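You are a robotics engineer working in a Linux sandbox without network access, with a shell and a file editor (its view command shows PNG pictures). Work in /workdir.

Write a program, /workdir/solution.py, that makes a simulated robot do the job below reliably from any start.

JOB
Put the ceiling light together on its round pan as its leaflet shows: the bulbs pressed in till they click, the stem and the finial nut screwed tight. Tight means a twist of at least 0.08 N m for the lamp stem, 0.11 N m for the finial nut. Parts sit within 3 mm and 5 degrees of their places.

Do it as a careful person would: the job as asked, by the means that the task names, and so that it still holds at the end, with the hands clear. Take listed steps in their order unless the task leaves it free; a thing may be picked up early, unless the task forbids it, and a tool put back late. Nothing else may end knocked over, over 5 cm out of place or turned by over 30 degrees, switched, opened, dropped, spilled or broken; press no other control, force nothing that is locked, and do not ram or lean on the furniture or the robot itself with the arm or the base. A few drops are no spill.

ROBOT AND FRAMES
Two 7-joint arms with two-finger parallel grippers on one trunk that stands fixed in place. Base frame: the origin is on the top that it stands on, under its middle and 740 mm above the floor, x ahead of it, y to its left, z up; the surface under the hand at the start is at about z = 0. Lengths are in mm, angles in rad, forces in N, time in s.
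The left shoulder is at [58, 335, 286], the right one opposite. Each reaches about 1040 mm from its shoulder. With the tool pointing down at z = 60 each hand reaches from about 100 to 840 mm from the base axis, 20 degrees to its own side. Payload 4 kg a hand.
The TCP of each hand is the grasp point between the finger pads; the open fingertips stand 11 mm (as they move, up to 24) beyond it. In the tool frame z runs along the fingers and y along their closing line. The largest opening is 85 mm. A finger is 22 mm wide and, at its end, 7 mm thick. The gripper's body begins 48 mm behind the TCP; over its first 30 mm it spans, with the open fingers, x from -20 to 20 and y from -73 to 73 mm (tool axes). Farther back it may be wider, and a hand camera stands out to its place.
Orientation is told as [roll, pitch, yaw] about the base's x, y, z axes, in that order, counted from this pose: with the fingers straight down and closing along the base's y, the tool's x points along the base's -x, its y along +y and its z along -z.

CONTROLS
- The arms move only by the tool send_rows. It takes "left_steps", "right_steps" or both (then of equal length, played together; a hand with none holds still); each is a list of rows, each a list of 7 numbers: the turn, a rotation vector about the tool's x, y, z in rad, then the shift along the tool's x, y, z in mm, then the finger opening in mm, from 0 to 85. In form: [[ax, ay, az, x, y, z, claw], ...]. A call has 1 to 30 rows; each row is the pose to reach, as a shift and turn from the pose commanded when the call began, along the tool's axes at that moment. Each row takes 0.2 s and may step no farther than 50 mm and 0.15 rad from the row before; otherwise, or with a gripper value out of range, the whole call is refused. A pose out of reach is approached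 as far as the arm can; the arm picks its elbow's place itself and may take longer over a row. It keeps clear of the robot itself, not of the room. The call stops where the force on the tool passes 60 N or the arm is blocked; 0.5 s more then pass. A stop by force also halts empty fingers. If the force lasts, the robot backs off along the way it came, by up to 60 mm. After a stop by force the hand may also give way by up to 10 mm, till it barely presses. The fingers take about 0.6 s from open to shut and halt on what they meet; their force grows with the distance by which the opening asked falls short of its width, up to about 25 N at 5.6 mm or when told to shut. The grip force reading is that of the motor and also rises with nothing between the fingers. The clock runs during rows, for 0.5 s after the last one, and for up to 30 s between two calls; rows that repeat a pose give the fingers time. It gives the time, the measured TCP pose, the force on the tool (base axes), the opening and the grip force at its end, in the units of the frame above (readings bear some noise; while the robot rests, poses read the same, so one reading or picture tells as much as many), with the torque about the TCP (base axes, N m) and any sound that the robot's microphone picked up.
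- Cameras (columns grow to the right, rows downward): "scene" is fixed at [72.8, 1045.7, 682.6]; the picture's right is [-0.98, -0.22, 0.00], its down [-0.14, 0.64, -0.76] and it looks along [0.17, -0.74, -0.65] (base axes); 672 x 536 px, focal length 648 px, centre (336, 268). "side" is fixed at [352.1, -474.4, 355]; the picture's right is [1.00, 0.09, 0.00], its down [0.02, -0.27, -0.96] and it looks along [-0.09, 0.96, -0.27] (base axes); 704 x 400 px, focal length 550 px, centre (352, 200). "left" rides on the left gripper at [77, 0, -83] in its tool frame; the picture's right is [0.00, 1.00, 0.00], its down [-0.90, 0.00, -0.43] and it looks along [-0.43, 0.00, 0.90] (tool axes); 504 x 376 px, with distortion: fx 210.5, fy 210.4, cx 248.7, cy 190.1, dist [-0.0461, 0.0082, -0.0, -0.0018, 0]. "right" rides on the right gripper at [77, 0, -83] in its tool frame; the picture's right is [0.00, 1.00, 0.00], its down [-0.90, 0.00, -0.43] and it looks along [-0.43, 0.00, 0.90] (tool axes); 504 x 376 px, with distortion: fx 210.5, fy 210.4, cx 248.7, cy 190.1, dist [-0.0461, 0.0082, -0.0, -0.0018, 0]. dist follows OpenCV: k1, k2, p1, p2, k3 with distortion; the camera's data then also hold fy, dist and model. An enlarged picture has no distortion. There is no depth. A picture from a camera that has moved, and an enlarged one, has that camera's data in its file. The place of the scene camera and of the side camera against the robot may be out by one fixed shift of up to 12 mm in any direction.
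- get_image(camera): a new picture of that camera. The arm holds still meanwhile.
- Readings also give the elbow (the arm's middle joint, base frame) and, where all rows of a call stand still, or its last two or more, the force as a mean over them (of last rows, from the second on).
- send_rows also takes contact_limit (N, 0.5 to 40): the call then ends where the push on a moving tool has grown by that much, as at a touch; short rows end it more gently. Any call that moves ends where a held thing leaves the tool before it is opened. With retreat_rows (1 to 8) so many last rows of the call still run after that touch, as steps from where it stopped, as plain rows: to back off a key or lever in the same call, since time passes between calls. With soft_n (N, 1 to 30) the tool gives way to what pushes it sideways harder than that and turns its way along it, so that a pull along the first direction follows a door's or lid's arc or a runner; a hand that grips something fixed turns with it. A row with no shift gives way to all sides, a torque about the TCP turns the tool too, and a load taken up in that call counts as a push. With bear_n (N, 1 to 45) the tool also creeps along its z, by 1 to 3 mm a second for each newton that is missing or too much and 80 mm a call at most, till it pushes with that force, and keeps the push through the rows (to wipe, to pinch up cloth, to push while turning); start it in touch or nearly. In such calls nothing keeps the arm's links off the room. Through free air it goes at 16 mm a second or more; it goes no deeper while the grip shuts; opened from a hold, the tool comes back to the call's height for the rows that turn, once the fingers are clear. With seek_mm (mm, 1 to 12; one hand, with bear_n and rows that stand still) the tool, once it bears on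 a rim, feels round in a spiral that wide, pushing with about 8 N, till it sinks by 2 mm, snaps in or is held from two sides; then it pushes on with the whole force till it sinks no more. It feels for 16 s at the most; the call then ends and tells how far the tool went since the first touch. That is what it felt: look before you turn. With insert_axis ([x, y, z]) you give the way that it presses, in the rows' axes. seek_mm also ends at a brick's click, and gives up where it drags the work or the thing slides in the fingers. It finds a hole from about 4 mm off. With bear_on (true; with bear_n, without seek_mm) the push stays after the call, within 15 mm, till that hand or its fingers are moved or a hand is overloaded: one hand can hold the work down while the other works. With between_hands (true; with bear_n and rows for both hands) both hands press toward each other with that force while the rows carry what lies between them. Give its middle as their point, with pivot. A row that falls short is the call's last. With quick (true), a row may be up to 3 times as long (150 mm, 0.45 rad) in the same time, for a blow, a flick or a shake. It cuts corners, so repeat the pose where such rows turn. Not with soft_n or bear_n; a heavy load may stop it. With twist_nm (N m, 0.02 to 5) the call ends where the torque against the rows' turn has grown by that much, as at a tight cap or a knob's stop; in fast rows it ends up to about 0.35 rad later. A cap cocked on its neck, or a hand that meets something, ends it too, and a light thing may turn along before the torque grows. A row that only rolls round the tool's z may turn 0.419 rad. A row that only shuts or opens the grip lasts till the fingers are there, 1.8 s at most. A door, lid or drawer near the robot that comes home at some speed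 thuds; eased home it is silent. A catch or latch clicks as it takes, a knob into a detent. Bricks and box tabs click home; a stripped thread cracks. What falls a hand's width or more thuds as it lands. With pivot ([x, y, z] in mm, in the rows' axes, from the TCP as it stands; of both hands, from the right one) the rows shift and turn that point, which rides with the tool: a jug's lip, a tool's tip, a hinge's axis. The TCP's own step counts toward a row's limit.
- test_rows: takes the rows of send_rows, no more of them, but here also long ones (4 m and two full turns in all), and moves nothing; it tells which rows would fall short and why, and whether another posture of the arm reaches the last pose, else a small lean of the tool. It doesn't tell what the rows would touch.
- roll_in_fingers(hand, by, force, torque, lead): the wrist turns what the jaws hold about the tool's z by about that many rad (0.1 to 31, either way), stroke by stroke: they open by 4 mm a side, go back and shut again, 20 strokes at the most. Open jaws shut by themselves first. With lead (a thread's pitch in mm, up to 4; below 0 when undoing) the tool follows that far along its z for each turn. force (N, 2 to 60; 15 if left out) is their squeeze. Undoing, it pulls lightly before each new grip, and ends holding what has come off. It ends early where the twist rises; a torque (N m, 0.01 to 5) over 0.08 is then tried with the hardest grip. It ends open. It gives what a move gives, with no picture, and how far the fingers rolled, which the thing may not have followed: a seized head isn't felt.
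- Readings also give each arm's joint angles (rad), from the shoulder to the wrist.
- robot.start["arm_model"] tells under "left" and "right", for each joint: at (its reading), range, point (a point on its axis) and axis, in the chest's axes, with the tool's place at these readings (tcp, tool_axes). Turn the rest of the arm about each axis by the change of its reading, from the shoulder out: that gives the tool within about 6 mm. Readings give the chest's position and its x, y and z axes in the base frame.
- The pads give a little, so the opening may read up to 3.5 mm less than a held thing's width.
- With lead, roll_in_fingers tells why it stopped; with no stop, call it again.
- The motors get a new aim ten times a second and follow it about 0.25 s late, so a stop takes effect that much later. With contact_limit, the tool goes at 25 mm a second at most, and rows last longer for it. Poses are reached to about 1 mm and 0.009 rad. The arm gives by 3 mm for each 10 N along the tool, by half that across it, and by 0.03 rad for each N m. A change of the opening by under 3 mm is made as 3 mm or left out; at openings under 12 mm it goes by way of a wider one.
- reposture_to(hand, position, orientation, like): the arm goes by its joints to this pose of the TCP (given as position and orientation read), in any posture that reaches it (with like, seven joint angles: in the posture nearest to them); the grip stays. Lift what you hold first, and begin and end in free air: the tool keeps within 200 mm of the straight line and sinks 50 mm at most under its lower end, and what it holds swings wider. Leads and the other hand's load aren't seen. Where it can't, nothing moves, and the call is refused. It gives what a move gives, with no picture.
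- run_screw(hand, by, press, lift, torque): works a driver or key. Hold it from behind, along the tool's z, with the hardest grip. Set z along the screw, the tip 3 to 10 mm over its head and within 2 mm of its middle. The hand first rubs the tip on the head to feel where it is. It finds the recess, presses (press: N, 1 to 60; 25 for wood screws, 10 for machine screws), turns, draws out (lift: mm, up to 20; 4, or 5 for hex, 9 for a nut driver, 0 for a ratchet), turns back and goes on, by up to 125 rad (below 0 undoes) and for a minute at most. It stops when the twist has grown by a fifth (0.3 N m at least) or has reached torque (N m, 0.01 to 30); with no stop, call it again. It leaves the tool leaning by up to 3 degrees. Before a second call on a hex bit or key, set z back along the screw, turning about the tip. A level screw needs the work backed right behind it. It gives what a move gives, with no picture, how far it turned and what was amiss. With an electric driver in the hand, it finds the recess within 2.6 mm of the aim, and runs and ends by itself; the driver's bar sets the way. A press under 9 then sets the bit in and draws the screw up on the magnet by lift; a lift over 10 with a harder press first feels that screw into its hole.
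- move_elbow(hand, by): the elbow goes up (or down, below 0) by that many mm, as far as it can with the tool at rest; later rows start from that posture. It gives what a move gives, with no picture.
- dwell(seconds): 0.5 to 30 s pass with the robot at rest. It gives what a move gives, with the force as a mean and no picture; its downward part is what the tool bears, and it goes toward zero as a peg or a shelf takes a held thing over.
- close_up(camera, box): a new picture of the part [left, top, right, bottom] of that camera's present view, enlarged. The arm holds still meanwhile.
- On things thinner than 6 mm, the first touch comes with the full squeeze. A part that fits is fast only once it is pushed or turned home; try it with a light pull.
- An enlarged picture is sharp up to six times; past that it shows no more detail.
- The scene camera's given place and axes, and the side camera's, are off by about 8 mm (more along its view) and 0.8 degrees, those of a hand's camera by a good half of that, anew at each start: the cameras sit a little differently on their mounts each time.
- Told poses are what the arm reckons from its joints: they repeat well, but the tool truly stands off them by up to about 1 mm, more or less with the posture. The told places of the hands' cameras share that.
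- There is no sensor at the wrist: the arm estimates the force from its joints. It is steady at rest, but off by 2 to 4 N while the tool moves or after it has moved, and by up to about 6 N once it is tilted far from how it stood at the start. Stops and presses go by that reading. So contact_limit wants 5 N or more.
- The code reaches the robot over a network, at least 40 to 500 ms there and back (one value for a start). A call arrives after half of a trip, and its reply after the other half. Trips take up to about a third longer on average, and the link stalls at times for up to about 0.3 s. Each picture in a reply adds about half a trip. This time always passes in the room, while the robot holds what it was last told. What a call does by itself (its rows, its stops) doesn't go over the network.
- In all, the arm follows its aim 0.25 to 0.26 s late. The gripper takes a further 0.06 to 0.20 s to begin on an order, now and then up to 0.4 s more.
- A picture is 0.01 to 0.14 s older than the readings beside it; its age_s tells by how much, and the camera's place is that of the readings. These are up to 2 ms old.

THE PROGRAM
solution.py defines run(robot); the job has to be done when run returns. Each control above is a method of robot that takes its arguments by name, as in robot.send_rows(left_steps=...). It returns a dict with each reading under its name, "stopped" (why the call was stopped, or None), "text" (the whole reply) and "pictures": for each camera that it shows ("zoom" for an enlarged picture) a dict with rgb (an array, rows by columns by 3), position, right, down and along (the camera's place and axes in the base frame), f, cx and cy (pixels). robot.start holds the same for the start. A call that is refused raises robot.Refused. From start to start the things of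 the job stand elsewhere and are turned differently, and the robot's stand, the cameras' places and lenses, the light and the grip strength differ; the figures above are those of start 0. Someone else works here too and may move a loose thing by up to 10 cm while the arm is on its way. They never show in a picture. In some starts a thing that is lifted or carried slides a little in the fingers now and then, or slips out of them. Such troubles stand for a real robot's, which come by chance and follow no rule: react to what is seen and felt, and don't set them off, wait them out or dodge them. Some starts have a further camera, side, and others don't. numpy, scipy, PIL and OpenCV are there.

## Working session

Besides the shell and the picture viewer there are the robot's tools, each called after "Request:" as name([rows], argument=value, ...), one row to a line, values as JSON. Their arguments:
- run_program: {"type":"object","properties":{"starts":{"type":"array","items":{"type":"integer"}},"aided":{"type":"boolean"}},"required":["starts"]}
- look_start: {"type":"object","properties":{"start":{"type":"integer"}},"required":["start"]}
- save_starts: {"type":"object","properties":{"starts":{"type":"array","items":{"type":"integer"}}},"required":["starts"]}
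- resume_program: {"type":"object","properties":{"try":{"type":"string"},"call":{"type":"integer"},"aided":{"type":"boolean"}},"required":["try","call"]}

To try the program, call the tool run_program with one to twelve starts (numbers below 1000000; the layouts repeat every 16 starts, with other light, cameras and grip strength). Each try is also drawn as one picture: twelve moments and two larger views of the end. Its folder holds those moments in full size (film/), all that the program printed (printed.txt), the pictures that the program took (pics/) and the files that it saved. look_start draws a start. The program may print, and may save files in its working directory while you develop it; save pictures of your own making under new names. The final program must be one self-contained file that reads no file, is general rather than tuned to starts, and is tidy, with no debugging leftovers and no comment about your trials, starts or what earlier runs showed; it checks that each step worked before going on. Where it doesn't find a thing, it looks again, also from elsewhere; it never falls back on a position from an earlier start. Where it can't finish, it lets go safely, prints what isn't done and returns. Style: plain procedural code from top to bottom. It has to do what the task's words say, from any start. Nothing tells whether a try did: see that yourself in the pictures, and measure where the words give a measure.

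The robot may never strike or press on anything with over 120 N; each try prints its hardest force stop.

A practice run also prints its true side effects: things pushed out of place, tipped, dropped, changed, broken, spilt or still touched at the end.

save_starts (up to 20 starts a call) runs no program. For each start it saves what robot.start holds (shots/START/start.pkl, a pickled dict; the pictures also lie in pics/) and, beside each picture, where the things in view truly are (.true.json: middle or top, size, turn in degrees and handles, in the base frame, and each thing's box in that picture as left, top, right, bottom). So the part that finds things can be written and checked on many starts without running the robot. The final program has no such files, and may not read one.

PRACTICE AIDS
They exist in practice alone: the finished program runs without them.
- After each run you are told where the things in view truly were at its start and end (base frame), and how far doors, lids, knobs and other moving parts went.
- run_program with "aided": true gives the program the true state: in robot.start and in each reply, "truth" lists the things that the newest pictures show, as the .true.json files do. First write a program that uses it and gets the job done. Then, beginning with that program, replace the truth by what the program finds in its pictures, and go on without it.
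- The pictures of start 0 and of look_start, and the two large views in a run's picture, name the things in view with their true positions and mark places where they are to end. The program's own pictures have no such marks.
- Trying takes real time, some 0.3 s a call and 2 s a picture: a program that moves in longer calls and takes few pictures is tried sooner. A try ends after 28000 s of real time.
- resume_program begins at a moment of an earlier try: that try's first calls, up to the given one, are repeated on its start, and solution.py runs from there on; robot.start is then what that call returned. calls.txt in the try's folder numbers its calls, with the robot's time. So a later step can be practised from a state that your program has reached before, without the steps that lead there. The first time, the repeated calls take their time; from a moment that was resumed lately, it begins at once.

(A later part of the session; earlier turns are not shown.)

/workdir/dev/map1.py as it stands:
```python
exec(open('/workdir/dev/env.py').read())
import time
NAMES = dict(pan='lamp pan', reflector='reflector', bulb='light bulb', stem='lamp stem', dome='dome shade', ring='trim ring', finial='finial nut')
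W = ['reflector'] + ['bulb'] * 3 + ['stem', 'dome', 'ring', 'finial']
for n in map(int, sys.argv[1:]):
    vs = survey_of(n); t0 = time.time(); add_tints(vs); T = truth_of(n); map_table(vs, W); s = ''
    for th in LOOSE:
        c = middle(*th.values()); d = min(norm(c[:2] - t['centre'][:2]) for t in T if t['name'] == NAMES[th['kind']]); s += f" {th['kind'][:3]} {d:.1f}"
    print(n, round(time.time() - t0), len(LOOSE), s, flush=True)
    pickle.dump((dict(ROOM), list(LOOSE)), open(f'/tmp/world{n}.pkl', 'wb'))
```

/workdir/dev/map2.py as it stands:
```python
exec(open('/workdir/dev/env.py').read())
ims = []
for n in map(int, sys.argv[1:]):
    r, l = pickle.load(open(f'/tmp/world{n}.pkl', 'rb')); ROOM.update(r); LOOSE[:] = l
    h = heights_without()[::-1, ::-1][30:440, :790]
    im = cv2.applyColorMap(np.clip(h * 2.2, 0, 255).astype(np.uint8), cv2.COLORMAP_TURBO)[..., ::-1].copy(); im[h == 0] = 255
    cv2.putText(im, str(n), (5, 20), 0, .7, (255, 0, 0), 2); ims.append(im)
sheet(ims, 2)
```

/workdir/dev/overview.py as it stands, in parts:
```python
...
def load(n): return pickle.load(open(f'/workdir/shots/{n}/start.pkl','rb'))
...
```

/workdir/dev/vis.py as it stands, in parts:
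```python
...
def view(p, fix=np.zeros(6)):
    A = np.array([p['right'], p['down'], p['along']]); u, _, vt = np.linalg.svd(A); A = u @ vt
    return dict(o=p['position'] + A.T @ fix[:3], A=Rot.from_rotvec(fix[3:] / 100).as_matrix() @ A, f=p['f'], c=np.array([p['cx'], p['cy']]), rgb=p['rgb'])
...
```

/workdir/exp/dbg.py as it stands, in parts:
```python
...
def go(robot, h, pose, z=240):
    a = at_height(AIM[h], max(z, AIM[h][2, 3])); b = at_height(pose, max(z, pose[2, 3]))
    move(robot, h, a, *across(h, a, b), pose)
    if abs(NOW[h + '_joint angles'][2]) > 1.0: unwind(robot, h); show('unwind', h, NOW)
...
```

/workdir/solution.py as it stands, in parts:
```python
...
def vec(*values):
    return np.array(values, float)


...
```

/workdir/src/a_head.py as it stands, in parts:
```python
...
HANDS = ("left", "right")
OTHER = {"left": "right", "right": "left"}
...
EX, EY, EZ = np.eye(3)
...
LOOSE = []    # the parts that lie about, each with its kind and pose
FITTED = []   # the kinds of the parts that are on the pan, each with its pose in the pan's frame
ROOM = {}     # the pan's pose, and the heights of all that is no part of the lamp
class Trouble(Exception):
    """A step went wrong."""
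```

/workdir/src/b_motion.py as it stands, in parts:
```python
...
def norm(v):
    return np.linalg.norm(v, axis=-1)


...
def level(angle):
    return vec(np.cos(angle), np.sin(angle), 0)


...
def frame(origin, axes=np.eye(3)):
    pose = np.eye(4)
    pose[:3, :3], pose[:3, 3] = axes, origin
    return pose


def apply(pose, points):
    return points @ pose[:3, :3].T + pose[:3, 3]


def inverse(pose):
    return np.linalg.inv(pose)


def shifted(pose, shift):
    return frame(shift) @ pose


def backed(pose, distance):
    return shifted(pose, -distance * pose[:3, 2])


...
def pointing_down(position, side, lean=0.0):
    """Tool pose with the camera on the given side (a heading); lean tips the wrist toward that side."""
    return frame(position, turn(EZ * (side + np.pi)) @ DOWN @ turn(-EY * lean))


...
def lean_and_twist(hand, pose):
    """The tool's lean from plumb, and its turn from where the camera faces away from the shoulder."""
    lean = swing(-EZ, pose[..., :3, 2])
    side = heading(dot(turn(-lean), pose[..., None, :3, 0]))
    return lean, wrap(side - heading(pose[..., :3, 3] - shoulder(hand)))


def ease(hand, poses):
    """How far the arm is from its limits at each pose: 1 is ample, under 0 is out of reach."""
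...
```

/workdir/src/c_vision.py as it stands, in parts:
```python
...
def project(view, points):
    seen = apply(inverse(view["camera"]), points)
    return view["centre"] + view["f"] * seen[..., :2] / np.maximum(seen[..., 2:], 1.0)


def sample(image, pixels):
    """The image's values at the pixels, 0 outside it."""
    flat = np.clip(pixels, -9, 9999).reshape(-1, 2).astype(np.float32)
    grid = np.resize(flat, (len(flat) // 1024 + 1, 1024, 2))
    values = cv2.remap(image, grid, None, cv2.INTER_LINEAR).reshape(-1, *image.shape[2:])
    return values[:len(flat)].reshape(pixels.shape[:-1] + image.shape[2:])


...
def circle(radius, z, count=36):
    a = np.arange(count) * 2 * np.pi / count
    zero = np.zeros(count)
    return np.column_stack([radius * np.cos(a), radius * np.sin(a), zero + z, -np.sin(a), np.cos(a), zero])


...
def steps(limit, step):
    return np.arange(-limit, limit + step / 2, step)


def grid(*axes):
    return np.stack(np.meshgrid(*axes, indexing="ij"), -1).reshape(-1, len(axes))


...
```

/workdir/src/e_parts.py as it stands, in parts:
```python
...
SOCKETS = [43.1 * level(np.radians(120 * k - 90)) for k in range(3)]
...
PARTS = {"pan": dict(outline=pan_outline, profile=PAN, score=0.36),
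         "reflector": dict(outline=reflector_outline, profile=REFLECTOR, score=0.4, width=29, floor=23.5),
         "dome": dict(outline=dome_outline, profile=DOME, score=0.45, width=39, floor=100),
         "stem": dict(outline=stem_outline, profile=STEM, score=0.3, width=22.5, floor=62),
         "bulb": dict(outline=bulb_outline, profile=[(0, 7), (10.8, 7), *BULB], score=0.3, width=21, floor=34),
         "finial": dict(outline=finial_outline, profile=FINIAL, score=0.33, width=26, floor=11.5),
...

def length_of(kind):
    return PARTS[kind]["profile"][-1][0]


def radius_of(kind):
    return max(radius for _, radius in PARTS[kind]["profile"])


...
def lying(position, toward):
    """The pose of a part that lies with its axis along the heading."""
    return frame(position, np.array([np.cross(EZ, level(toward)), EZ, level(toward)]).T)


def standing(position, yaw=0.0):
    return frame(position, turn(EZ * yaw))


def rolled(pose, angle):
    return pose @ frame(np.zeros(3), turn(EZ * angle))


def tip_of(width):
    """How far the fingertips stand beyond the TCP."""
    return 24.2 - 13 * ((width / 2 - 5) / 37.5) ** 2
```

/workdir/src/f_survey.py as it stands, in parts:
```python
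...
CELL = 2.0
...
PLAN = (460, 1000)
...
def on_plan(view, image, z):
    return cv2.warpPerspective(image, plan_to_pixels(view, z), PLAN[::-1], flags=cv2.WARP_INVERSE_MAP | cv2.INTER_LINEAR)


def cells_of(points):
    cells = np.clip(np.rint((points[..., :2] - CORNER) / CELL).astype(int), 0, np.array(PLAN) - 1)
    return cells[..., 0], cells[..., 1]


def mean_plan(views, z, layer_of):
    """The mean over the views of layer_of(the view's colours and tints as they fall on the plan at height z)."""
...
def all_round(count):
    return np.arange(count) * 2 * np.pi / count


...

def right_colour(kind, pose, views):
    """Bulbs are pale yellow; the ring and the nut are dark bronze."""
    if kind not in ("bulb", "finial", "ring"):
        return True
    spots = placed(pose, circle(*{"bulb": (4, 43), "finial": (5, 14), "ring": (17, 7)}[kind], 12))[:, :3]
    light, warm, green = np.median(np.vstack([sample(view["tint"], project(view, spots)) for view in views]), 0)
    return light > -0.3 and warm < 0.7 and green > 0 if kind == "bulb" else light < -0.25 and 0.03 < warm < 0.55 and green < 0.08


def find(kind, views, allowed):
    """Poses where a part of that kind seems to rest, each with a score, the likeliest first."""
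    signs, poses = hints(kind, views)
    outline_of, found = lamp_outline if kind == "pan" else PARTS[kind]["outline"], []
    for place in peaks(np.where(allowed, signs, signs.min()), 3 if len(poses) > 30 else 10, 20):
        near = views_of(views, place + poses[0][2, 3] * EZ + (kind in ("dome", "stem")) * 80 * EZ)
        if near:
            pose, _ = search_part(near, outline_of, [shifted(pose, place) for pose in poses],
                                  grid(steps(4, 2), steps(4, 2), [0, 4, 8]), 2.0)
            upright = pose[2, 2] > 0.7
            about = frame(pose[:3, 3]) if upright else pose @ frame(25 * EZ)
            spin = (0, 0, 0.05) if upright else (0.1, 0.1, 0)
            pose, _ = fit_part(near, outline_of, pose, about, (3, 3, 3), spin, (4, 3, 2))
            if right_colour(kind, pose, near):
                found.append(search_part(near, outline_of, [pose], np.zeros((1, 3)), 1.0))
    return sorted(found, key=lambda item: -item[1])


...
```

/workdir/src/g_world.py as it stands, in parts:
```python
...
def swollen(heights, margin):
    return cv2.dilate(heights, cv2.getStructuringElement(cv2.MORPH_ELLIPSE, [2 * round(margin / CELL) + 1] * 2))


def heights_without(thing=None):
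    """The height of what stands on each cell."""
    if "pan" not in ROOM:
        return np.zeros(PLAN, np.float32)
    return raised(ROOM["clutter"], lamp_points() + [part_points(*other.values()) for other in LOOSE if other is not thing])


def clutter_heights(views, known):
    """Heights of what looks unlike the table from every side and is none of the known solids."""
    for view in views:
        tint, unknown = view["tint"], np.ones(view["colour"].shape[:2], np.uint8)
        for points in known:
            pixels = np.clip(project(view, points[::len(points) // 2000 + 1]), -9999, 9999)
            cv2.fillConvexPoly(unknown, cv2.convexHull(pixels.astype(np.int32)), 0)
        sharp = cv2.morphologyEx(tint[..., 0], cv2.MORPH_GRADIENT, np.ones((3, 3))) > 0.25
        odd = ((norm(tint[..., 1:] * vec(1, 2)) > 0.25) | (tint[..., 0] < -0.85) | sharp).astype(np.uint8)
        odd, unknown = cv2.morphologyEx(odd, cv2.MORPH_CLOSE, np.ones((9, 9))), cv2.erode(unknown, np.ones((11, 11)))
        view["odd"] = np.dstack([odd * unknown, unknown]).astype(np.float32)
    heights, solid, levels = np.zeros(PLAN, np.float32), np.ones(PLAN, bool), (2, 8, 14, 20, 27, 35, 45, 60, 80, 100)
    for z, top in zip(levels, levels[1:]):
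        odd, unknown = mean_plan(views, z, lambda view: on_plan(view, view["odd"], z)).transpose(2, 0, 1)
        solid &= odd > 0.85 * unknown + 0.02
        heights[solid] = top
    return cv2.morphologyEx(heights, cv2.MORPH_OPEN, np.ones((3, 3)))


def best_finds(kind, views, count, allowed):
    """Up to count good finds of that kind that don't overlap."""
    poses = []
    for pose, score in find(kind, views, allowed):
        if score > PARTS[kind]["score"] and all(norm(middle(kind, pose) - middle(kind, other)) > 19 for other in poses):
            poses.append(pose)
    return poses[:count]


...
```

View /workdir/view/a.png

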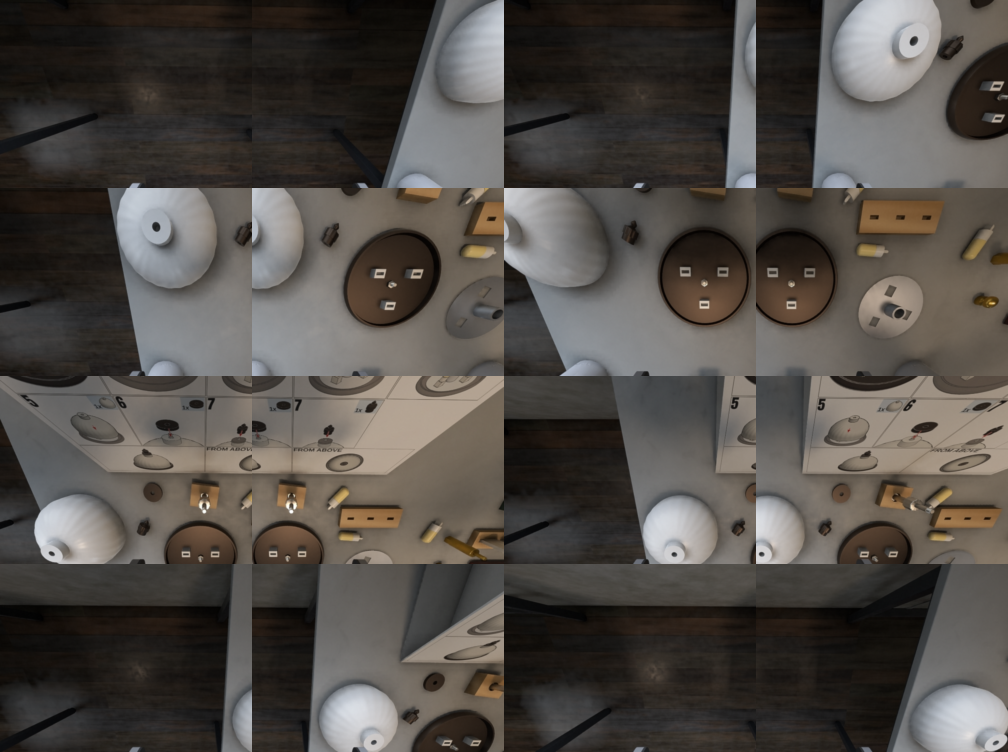

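```bash
cd /workdir && python3 - <<'E'
p='/workdir/src/g_world.py'; s=open(p).read()
a=s.index('    heights, solid, levels = '); b=s.index('def best_finds')
s=s[:a]+'''    levels, slices = (2, 8, 14, 20, 27, 35, 45, 60, 80, 100), []
    for z in levels[:-1]:
        odd, unknown = mean_plan(views, z, lambda view: on_plan(view, view["odd"], z)).transpose(2, 0, 1)
        slices.append(odd > 0.85 * unknown + 0.02)
    heights, labels = np.zeros(PLAN, np.float32), cv2.connectedComponents(slices[0].astype(np.uint8))[1]
    for solid, top in zip(np.logical_and.accumulate(slices), levels[1:]):
        narrowed = cv2.erode((slices[0] & ~solid).astype(np.uint8), np.ones((4, 4)))    # a thing ends where it narrows
        heights[solid & ~np.isin(labels, labels[narrowed > 0])] = top
    lightness = mean_plan(views, 0, lambda view: on_plan(view, view["tint"][..., 0], 0))[100:300, :, 0]
    heights[:, np.quantile(lightness, 0.7, axis=0) < -0.5] = 8                          # beyond the table's edge
    return cv2.morphologyEx(heights, cv2.MORPH_OPEN, np.ones((3, 3)))


'''+s[b:]
open(p,'w').write(s)
p='/workdir/src/f_survey.py'; s=open(p).read()
a=s.index('def right_colour'); b=s.index('def find(kind')
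s=s[:a]+'''def right_colour(kind, pose, views):
    """Bulbs are pale yellow, the stem is steel, the ring and the nut are dark bronze."""
    radius, z, low, high = {"bulb": (4, 43, (-0.3, -1, 0), (9, 0.7, 1)), "stem": (3, 68, (-9, -1, -1), (9, 0.5, 0.08)),
                            "finial": (5, 14, (-9, 0.03, -1), (-0.25, 0.55, 0.08)),
                            "ring": (17, 7, (-9, 0.03, -1), (-0.25, 0.55, 0.08))}.get(kind, (0, 0, -9, 9))
    spots = apply(pose, circle(radius, z, 12)[:, :3])
    tint = np.median(np.vstack([sample(view["tint"], project(view, spots)) for view in views]), 0)
    return ((low < tint) & (tint < high)).all()


'''+s[b:]
open(p,'w').write(s)
E
cat > src/h_plan.py <<'E'


# ---------------------------------------------------------------- choosing hands, grips and ways

LEANS = (0, 0.12, -0.12, 0.25, -0.25, 0.42, -0.42, 0.62, -0.62)
SCREWED = ("stem", "finial")
LYING = {"bulb": dict(width=21, rest=10.5, anchors=(21, 32, 44, 54)),    # the first anchor leaves room for the other hand
         "finial": dict(width=23, rest=12.6, anchors=(-2, 6)),
         "stem": dict(width=12, rest=9.5, anchors=(46,))}
PLAY = 8    # by how much the fingers are opened wider than a part


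def hand_points(width):
    """Points on the gripper, its camera and the wrist, in the tool frame."""
    w, t, points = width / 2, tip_of(width), []
    for low, high in (((-6, w, t - 3), (6, w + 7, t)), ((-11, w, t - 37), (11, w + 7, t - 3)), ((-8, w, t - 42), (8, w + 13, t - 7)),
                      ((-14, w, t - 56), (14, w + 31, t - 42)), ((-20, 0, -100), (20, 70, -52)), ((-38, 0, -200), (38, 38, -100)),
                      ((-57, 0, -122), (-32, 15, -84)), ((62, 0, -116), (98, 15, -84)), ((35, 0, -175), (78, 48, -135)),
                      ((-50, 0, -360), (50, 50, -200))):
        counts = (vec(*high) - low) / (7 + (t - high[2]) / 8)
        points.append(grid(*[np.linspace(a, b, int(count) + 2) for a, b, count in zip(low, high, counts)]))
    points = np.vstack(points)
    return np.vstack([points, points * vec(1, -1, 1)])


def overlap(heights, poses, points, margins=0):
    """For each pose, how deep the points (lowered by their margins) reach into the heights."""
    spots = points @ poses[:, :3, :3].transpose(0, 2, 1) + poses[:, None, :3, 3]
    return (heights[cells_of(spots)] + margins - spots[..., 2]).max(1)


def strain(hand, poses, rise=45):
    """The cost of each pose for the arm, with a straight way down to it from that much higher."""
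    least = np.minimum(ease(hand, poses), ease(hand, shifted(poses, rise * EZ)))
    return np.where(least >= 0, 1.5 * (1 - least) ** 2, np.inf) + 0.05 * abs(lean_and_twist(hand, poses)[1])


def cost(hand, poses, width, heights, rise=45):
    """The cost of each pose for the arm and for the room that the opened hand has there."""
    flat, points = poses.reshape(-1, 4, 4), hand_points(width + PLAY)
    total, margins = strain(hand, flat, rise), np.clip(-points[:, 2] / 5, 0, 14)
    tight, loose = swollen(heights, 2), swollen(heights, 8)
    for some in np.array_split(np.flatnonzero(np.isfinite(total)), len(total) // 2000 + 1):
        deep, near = overlap(tight, flat[some], points, margins / 3), overlap(loose, flat[some], points, margins)
        total[some] += np.where(deep > 0, 8 + deep / 2, 0) + np.clip(near / 10, 0, 1.2)
    return total.reshape(poses.shape[:-2])


def is_lying(pose):
    return abs(pose[2, 2]) < 0.6


def levelled(pose):
    """A lying part's pose, rolled so that its x is level."""
    return rolled(pose, np.arctan2(-pose[2, 0], pose[2, 1]))


def upright_grips(kind):
    """Tool poses in the part's frame for a grip along its axis, and what each costs."""
    grips, costs, part = [], [], PARTS[kind]
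    for lean in LEANS[:1 if kind in SCREWED else None]:
        x = np.clip(18 * lean, -7, 7)
        z = part["floor"] + (11 - abs(x)) * abs(np.sin(lean))
        grips += [pointing_down(z * EZ, side, lean) @ frame(-vec(x, 0, tip_of(part["width"]))) for side in all_round(24)]
        costs += [2.5 * abs(lean)] * 24
    return np.array(grips), np.array(costs)


def lying_grips(kind):
    """The same for a grip across a lying part; the first is the one for handing it over."""
    grips, costs, part = [], [], LYING[kind]
    for anchor, side, lean in grid(part["anchors"], (np.pi, 0), LEANS):
        tips = vec(anchor, 0, 1.7 - part["rest"] + 9 * abs(np.sin(lean)))
        grips.append(inverse(lying(np.zeros(3), 0)) @ backed(pointing_down(tips, side, lean), tip_of(part["width"])))
        costs.append(2.5 * abs(lean))
    return np.array(grips), np.array(costs)


def seats(kind):
    """The poses in the pan's frame where the part may go."""
    z = SEATS[kind]["z"] * EZ
    if kind == "bulb":
        free = [socket for socket in SOCKETS if all(norm(socket[:2] - seat[:2, 3]) > 9 for _, seat in FITTED)]
        return np.array([standing(socket + z, yaw) for socket in free for yaw in all_round(2)])
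    return np.array([standing(z, yaw) for yaw in all_round(1 if kind == "reflector" else 24)])


def seat_costs(hand, kind, grips, heights):
    """For each seat and each grip, the cost of putting the part there."""
    rise = SEATS[kind]["rise"]
    return cost(hand, ROOM["pan"] @ seats(kind)[:, None] @ grips, PARTS[kind]["width"], heights, rise)


def free_spots(kind, pose, heights):
    """Poses in which the part can be put down on bare table."""
    room = cv2.distanceTransform((heights < 1).astype(np.uint8), cv2.DIST_L2, 5) * CELL
    places = grid(np.arange(180.0, 480, 10), steps(420, 10), [0])
    spare = room[cells_of(places)] - max(radius_of(kind), length_of(kind) / 2 * is_lying(pose))
    best = [np.argmax(np.where(abs(places[:, 1] - y) < 50, np.minimum(spare, 45) - abs(places[:, 0] - 330) / 20, -99))
            for y in steps(400, 100)]
    places = [places[k] for k in best if spare[k] > 12]
    if is_lying(pose):
        return [backed(lying(place + LYING[kind]["rest"] * EZ, a), length_of(kind) / 2) for place in places for a in all_round(12)]
    return [standing(place, a) for place in places + [pose[:3, 3]] * (pose[2, 3] < 3) for a in all_round(12)]


def plan(thing):
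    """The hand and the grip for the part, and the spot to take it to first if it can't be fitted from where it is."""
    kind, pose, heights = thing["kind"], thing["pose"], heights_without(thing)
    (grips, extra), width = upright_grips(kind), PARTS[kind]["width"]
    onward = np.array([seat_costs(hand, kind, grips, heights).min(0) + extra for hand in HANDS])
    if is_lying(pose):
        (grips, extra), width, pose = lying_grips(kind), LYING[kind]["width"], levelled(pose)
        onward = np.where(np.arange(len(grips)) == 0, onward.min(1)[::-1, None], np.inf)
    here = np.array([cost(hand, pose @ grips, width, heights) for hand in HANDS])
    total, spots = [here + onward], []
    if total[0].min() > 2:
        spots = free_spots(kind, pose, heights)
    if spots:
        there = np.array([cost(hand, np.array(spots)[:, None] @ grips, width, heights) for hand in HANDS]).transpose(1, 0, 2)
        total += list(2.5 + here + extra + there + (there + onward).min((1, 2), keepdims=True))
    way, hand, grip = np.unravel_index(np.argmin(total), np.shape(total))
    if np.min(total) > 40:
        raise Trouble(f"neither hand can get at the {kind}")
    return HANDS[hand], pose @ grips[grip], width, ([None] + spots)[way], np.min(total)
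E
python3 - <<'E'
p='/workdir/src/e_parts.py'; s=open(p).read()
s=s.replace('''

def length_of(kind):''','''
# Per kind, heights in the pan's frame: where it comes to rest when set down, where it may first touch something, and
# where it waits while the camera looks at the lamp, how far aside; and how far above its seat the hand has to reach.
SEATS = {"reflector": dict(z=8, entry=30, look=100, aside=140, rise=45),
         "bulb": dict(z=18.8, entry=30, look=62, aside=0, rise=45),
         "stem": dict(z=20, entry=48, look=75, aside=0, rise=55),
         "dome": dict(z=8, entry=48, look=165, aside=210, rise=145),
         "ring": dict(z=126, entry=141, look=185, aside=0, rise=45),
         "finial": dict(z=139, entry=141, look=175, aside=0, rise=36)}


def length_of(kind):''')
open(p,'w').write(s)
E
export OMP_NUM_THREADS=1; (python3 dev/map1.py 0 1 2 3 4 5 6 7 > /tmp/m0.txt 2>&1 & python3 dev/map1.py 8 9 10 11 12 13 14 15 > /tmp/m1.txt 2>&1; wait); cat /tmp/m0.txt /tmp/m1.txt | cut -c1-90; python3 dev/map2.py 0 3 6 7 10 14
cat > dev/plan2.py <<'E'
exec(open('/workdir/dev/env.py').read())
import time
for n in map(int, sys.argv[1:]):
    r, l = pickle.load(open(f'/tmp/world{n}.pkl', 'rb')); ROOM.update(r); LOOSE[:] = l; FITTED[:] = []; s = ''; t0 = time.time()
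    for kind in ['reflector'] + ['bulb'] * 3 + ['stem', 'dome', 'ring', 'finial']:
        for k in range(4):
            plans = []
            for t in LOOSE:
                if t['kind'] == kind:
                    try: plans.append((plan(t), t))
                    except Trouble: pass
            if not plans: s += f' {kind} NONE'; break
            (h, tool, w, spot, c), t = min(plans, key=lambda p: p[0][4])
            s += f" {kind[:3]}:{h[0]}{norm(lean_and_twist(h, tool)[0]):.1f}/{c:.1f}"
            if spot is None: LOOSE[:] = [o for o in LOOSE if o is not t]; break
            t['pose'] = spot; s += f'>({spot[0,3]:.0f},{spot[1,3]:.0f})'
        g, e = upright_grips(kind); hh = OTHER[h] if is_lying(t['pose']) else h
        FITTED.append((kind, seats(kind)[seat_costs(hh, kind, g, heights_without()).min(1).argmin()]))
    print(n, round(time.time() - t0), s, flush=True)
E
(python3 dev/plan2.py 0 1 2 3 4 5 6 7 > /tmp/m0.txt 2>&1 & python3 dev/plan2.py 8 9 10 11 12 13 14 15 > /tmp/m1.txt 2>&1; wait); cat /tmp/m0.txt /tmp/m1.txt
```

```text
0 31 8  ref 2.0 dom 1.5 ste 2.4 bul 2.2 bul 1.9 bul 2.2 fin 2.3 rin 2.6
1 27 8  ref 1.1 dom 0.4 ste 1.1 bul 0.9 bul 1.2 bul 1.5 fin 1.1 rin 0.7
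2 31 8  ref 1.7 dom 0.9 ste 0.8 bul 0.9 bul 0.8 bul 1.5 fin 1.1 rin 1.1
3 28 8  ref 1.2 dom 0.5 ste 0.4 bul 0.7 bul 0.9 bul 0.9 fin 1.0 rin 0.6
4 30 8  ref 0.7 dom 1.3 ste 0.8 bul 0.8 bul 0.7 bul 0.3 fin 0.5 rin 0.7
5 30 8  ref 1.4 dom 1.0 ste 1.6 bul 1.3 bul 1.1 bul 1.6 fin 1.6 rin 1.2
6 29 8  ref 0.6 dom 0.6 ste 0.9 bul 1.8 bul 1.0 bul 0.6 fin 0.7 rin 0.9
7 30 8  ref 1.1 dom 1.3 ste 1.6 bul 2.5 bul 1.4 bul 1.2 fin 2.0 rin 1.4
8 31 8  ref 0.2 dom 1.1 ste 0.4 bul 0.8 bul 0.4 bul 0.3 fin 1.2 rin 1.4
9 29 8  ref 0.9 dom 1.4 ste 1.6 bul 1.8 bul 1.6 bul 1.6 fin 1.5 rin 1.9
10 30 8  ref 0.6 dom 1.1 ste 1.1 bul 0.7 bul 0.5 bul 0.6 fin 0.7 rin 0.5
11 30 8  ref 0.6 dom 0.4 ste 0.5 bul 0.2 bul 0.2 bul 0.4 fin 0.9 rin 0.3
12 31 8  ref 0.3 dom 1.1 ste 1.1 bul 1.2 bul 0.9 bul 0.1 fin 1.1 rin 1.2
13 29 8  ref 1.1 dom 0.5 ste 0.5 bul 1.7 bul 1.9 bul 3.7 fin 0.3 rin 0.6
14 32 8  ref 0.9 dom 0.7 ste 0.0 bul 0.8 bul 0.6 bul 0.4 fin 0.1 rin 0.6
15 31 8  ref 2.2 dom 1.1 ste 2.4 bul 2.9 bul 3.6 bul 2.7 fin 2.3 rin 1.9
Traceback (most recent call last):
  File "/workdir/dev/plan2.py", line 10, in <module>
    try: plans.append((plan(t), t))
                       ~~~~^^^
  File "/workdir/src/h_plan.py", line 118, in plan
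    spots = free_spots(kind, pose, heights)
  File "/workdir/src/h_plan.py", line 104, in free_spots
    return [standing(place, a) for place in places + [pose[:3, 3]] * (pose[2, 3] < 3) for a in all_round(12)]
                                                     ~~~~~~~~~~~~~~^~~~~~~~~~~~~~~~~~
TypeError: can't multiply sequence by non-int of type 'numpy.bool'
8 5  ref:l0.1/0.5 bul:l0.0/0.0 bul:r0.0/0.1 bul:l0.0/0.5 ste:l0.0/0.0 dom:l0.0/0.2 rin:l0.0/0.0 fin:l0.0/0.1
9 6  ref:l0.1/0.3 bul:r0.0/1.3 bul:r0.0/1.6 bul:l0.0/2.9>(460,40) bul:r0.0/0.4 ste:l0.0/0.0 dom:l0.0/0.0 rin:l0.0/0.0 fin:l0.0/2.6>(440,30) fin:r0.0/0.0
10 5  ref:l0.3/0.7 bul:r0.0/0.3 bul:l0.0/1.1 bulb NONE ste:l0.0/1.2 dom:l0.0/0.3 rin:l0.0/0.0 fin:l0.0/2.7>(437,140) fin:r0.0/0.0
11 8  ref:l0.0/0.1 bul:l0.0/0.0 bul:r0.0/0.2 bul:l0.0/2.8>(335,-166) bul:l0.0/0.0 ste:r0.0/0.0 dom:r0.0/0.0 rin:r0.0/0.0 fin:l0.0/0.0
12 7  ref:l0.0/0.1 bul:r0.0/0.0 bul:r0.0/0.7 bul:l0.0/18.5 ste:l0.0/0.0 dom:l0.0/0.0 rin:l0.0/0.0 fin:r0.0/0.0
13 10  ref:l0.0/0.1 bul:r0.1/1.2 bul:r0.1/2.5>(285,166) bul:r0.0/0.0 bul:r0.0/3.0>(285,166) bul:r0.0/0.0 ste:r0.0/0.0 dom:r0.0/0.0 rin:r0.0/0.0 fin:l0.0/1.2
14 8  ref:l0.1/0.4 bul:r0.0/0.2 bul:r0.1/3.4>(335,186) bul:r0.0/0.2 bul:l0.6/15.4>(356,45) bul:l0.0/0.6 ste:l0.0/0.2 dom:l0.0/0.0 rin:l0.0/0.1 fin:l0.0/2.6>(330,30) fin:r0.0/0.0
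15 4  ref:l0.2/1.0 bul:r0.0/0.2 bul:r0.0/0.8 bul:r0.0/0.9 ste:l0.0/0.1 dom:l0.0/0.0 rin:l0.0/0.0 fin:l0.0/2.6>(410,30) fin:r0.0/0.0
```

View /workdir/view/a.png

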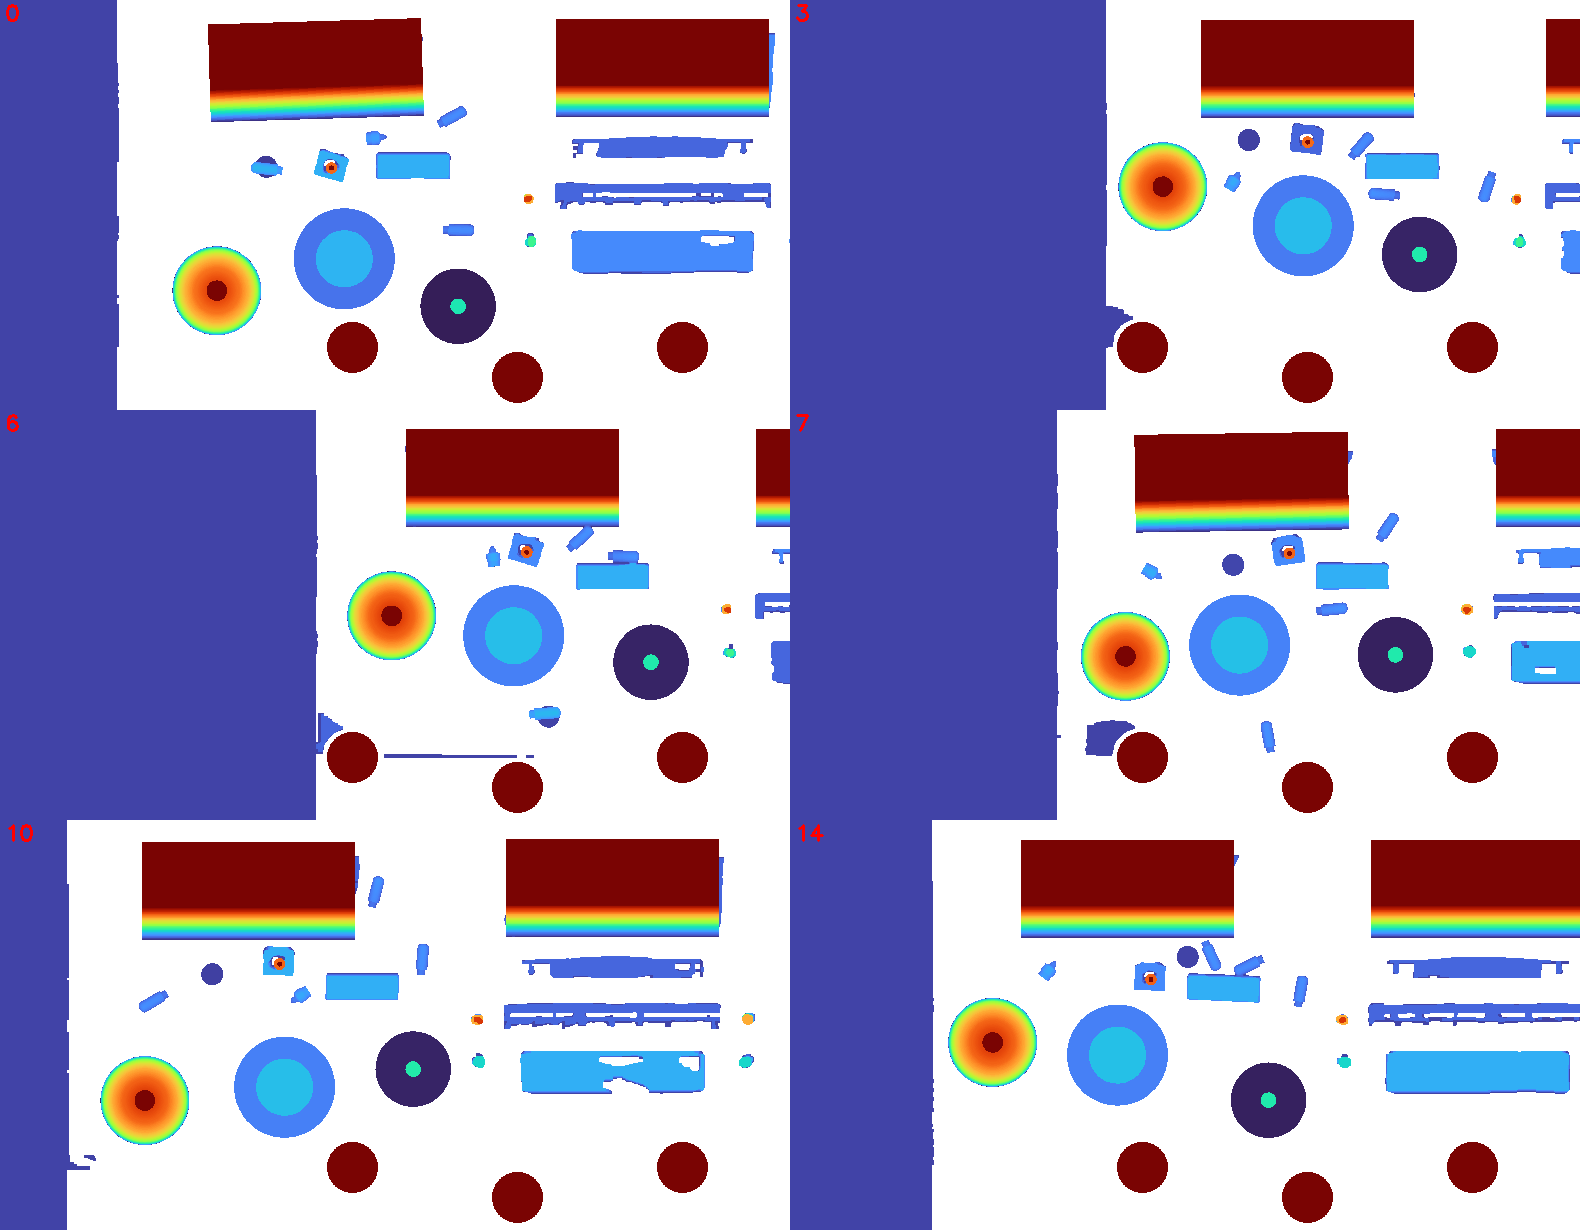

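```bash
cd /workdir && python3 - <<'E'
p='/workdir/src/h_plan.py'; s=open(p).read()
a=s.index('def cost(hand'); b=s.index('def is_lying')
s=s[:a]+'''def cost(hand, poses, widths, heights, rise=45):
    """The cost of each pose for the arm and for the room that the opened hand has there."""
    flat, widths = poses.reshape(-1, 4, 4), np.broadcast_to(widths, poses.shape[:-2]).ravel()
    total, tight, loose = strain(hand, flat, rise), swollen(heights, 2), swollen(heights, 8)
    for width in np.unique(widths):
        points = hand_points(width + PLAY)
        margins = np.clip(-points[:, 2] / 5, 0, 14)
        for some in np.array_split(np.flatnonzero(np.isfinite(total) & (widths == width)), len(total) // 2000 + 1):
            deep, near = overlap(tight, flat[some], points, margins / 3), overlap(loose, flat[some], points, margins)
            total[some] += np.where(deep > 0, 8 + deep / 2, 0) + np.clip(near / 10, 0, 1.2)
    return total.reshape(poses.shape[:-2])


'''+s[b:]
a=s.index('def upright_grips'); b=s.index('def seats')
s=s[:a]+'''def upright_grips(kind):
    """Tool poses in the part's frame for a grip along its axis, what each costs, and the width gripped."""
    grips, part = [], PARTS[kind]
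    for lean, side in grid(LEANS[:1 if kind in SCREWED else None], all_round(24)):
        x = np.clip(18 * lean, -7, 7)
        tips = pointing_down((part["floor"] + (11 - abs(x)) * abs(np.sin(lean))) * EZ, side, lean)
        grips.append((tips @ frame(-vec(x, 0, tip_of(part["width"]))), 2.5 * abs(lean), part["width"]))
    return map(np.array, zip(*grips))


def lying_grips(kind):
    """The same for a lying part, across it or end to end; the first grip is the one for handing it over."""
    grips, part, length = [], LYING[kind], length_of(kind)
    holds = [(anchor, side, part["width"], 0) for anchor in part["anchors"] for side in (np.pi, 0)]
    holds += [(length / 2, side, length, 1) for side in (np.pi / 2, -np.pi / 2) if length < 70]
    for anchor, side, width, extra in holds:
        for lean in LEANS:
            tips = pointing_down(vec(anchor, 0, 1.7 - part["rest"] + 9 * abs(np.sin(lean))), side, lean)
            grips.append((inverse(lying(np.zeros(3), 0)) @ backed(tips, tip_of(width)), extra + 2.5 * abs(lean), width))
    return map(np.array, zip(*grips))


'''+s[b:]
s=s.replace('''    (grips, extra), width = upright_grips(kind), PARTS[kind]["width"]
''','''    grips, extra, widths = upright_grips(kind)
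''').replace('''        (grips, extra), width, pose = lying_grips(kind), LYING[kind]["width"], levelled(pose)
''','''        (grips, extra, widths), pose = lying_grips(kind), levelled(pose)
''').replace('grips, width, heights) for','grips, widths, heights) for').replace('pose @ grips[grip], width,','pose @ grips[grip], widths[grip],').replace('* (pose[2, 3] < 3) for','* int(pose[2, 3] < 3) for')
open(p,'w').write(s)
p='/workdir/src/g_world.py'; s=open(p).read()
s=s.replace("    return cv2.morphologyEx(heights, cv2.MORPH_OPEN, np.ones((3, 3)))","    return cv2.erode(heights, np.ones((3, 3)))")
open(p,'w').write(s)
E
sed -i 's/g, e = upright_grips(kind)/g, e, _ = upright_grips(kind)/; s/{c:.1f}"/{c:.1f}" + "E" * int(w > 50)/' dev/plan2.py
export OMP_NUM_THREADS=1; (python3 dev/map1.py 0 1 2 3 4 5 6 7 > /tmp/m0.txt 2>&1 & python3 dev/map1.py 8 9 10 11 12 13 14 15 > /tmp/m1.txt 2>&1; wait)
(python3 dev/plan2.py 0 1 2 3 4 5 6 7 > /tmp/m0.txt 2>&1 & python3 dev/plan2.py 8 9 10 11 12 13 14 15 > /tmp/m1.txt 2>&1; wait); cat /tmp/m0.txt /tmp/m1.txt
```

```text
0 7  ref:r0.1/0.4 bul:l0.0/0.1 bul:r0.0/0.4 bul:r0.0/3.0>(335,186) bul:r0.0/0.4 ste:l0.0/3.8>(330,160) ste:r0.0/1.3 dom:l0.1/0.5 rin:l0.1/0.3 fin:l0.0/2.8>(330,57) fin:r0.0/0.2
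1 11  ref:l0.0/0.2 bul:l0.0/0.1 bul:l0.2/4.4>(335,-166) bul:l0.0/0.0 bul:l0.6/14.5E>(226,-55) bul:l0.0/0.0 ste:r0.0/0.0 dom:l0.0/0.0 rin:r0.0/0.0 fin:l0.0/0.1
2 5  ref:l0.1/0.4 bul:r0.0/0.0 bul:r0.0/0.1 bul:r0.0/0.1 ste:r0.0/0.0 dom:l0.1/0.3 rin:l0.0/0.1 fin:r0.0/0.0
3 11  ref:l0.0/0.1 bul:l0.0/1.2 bul:r0.0/2.6>(265,206) bul:r0.0/0.0 bul:l0.2/3.2>(335,-266) bul:l0.0/0.0 ste:l0.0/0.0 dom:l0.0/0.0 rin:r0.0/0.0 fin:r0.0/0.1
4 8  ref:l0.4/1.4 bul:r0.0/0.0 bul:l0.0/2.4 bul:l0.0/3.1>(460,130) bul:r0.0/0.0 ste:l0.0/0.0 dom:l0.0/0.0 rin:l0.0/0.0 fin:l0.0/2.6>(410,160) fin:r0.0/0.0
5 10  ref:l0.3/0.7 bul:r0.3/3.2>(345,146) bul:r0.0/0.1 bul:l0.1/4.4>(450,50) bul:r0.0/0.3 bul:l0.0/5.5E>(465,-6) bul:r0.0/0.7 ste:l0.0/0.0 dom:l0.0/0.0 rin:l0.1/0.3 fin:l0.0/3.2>(460,20) fin:r0.0/0.0
6 8  ref:l0.0/0.0 bul:r0.0/0.5 bul:r0.0/1.0 bul:l0.1/5.2E>(184,-155) bul:l0.0/0.1 ste:l0.0/0.0 dom:r0.0/0.0 rin:l0.0/0.0 fin:l0.0/0.6
7 8  ref:l0.0/0.2 bul:r0.0/0.0 bul:r0.0/0.1 bul:r0.0/2.6>(335,-66) bul:l0.0/0.0 ste:r0.0/0.0 dom:l0.1/0.3 rin:l0.0/0.0 fin:l0.0/0.1
8 6  ref:l0.1/0.5 bul:l0.0/0.0 bul:r0.0/0.1 bul:l0.0/0.5 ste:l0.0/0.0 dom:l0.0/0.2 rin:l0.0/0.0 fin:l0.0/0.1
9 7  ref:l0.1/0.3 bul:r0.0/1.3 bul:r0.0/1.6 bul:l0.0/2.9>(460,30) bul:r0.0/0.4 ste:l0.0/0.0 dom:l0.0/0.0 rin:l0.0/0.0 fin:l0.0/2.7>(347,50) fin:r0.0/0.1
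10 7  ref:l0.3/0.7 bul:r0.0/0.3 bul:l0.0/1.1 bul:l0.3/4.5E>(154,55) bul:r0.0/0.3 ste:l0.0/1.2 dom:l0.0/0.3 rin:l0.0/0.0 fin:l0.0/2.7>(427,150) fin:r0.0/0.0
11 9  ref:l0.0/0.1 bul:l0.0/0.0 bul:r0.0/0.2 bul:l0.0/2.6>(335,-166) bul:l0.0/0.0 ste:r0.0/0.0 dom:r0.0/0.0 rin:r0.0/0.0 fin:l0.0/0.0
12 6  ref:l0.0/0.1 bul:r0.0/0.0 bul:r0.0/0.7 bul:l0.0/1.2 ste:l0.0/0.0 dom:l0.0/0.0 rin:r0.0/0.0 fin:r0.0/0.0
13 12  ref:l0.0/0.1 bul:r0.1/1.2 bul:r0.1/2.5>(285,166) bul:r0.0/0.0 bul:r0.0/3.0>(285,166) bul:r0.0/0.0 ste:r0.0/0.0 dom:r0.0/0.0 rin:r0.0/0.0 fin:l0.0/1.2
14 9  ref:l0.1/0.4 bul:r0.0/0.2 bul:r0.1/3.4>(335,186) bul:r0.0/0.2 bul:l0.4/5.4>(345,34) bul:l0.0/0.6 ste:l0.0/0.2 dom:l0.0/0.0 rin:l0.0/0.1 fin:l0.0/2.6>(330,30) fin:r0.0/0.0
15 4  ref:l0.2/1.0 bul:r0.0/0.2 bul:r0.0/0.8 bul:r0.0/0.9 ste:l0.0/0.1 dom:l0.0/0.0 rin:l0.0/0.0 fin:l0.0/2.6>(410,20) fin:r0.0/0.0
```

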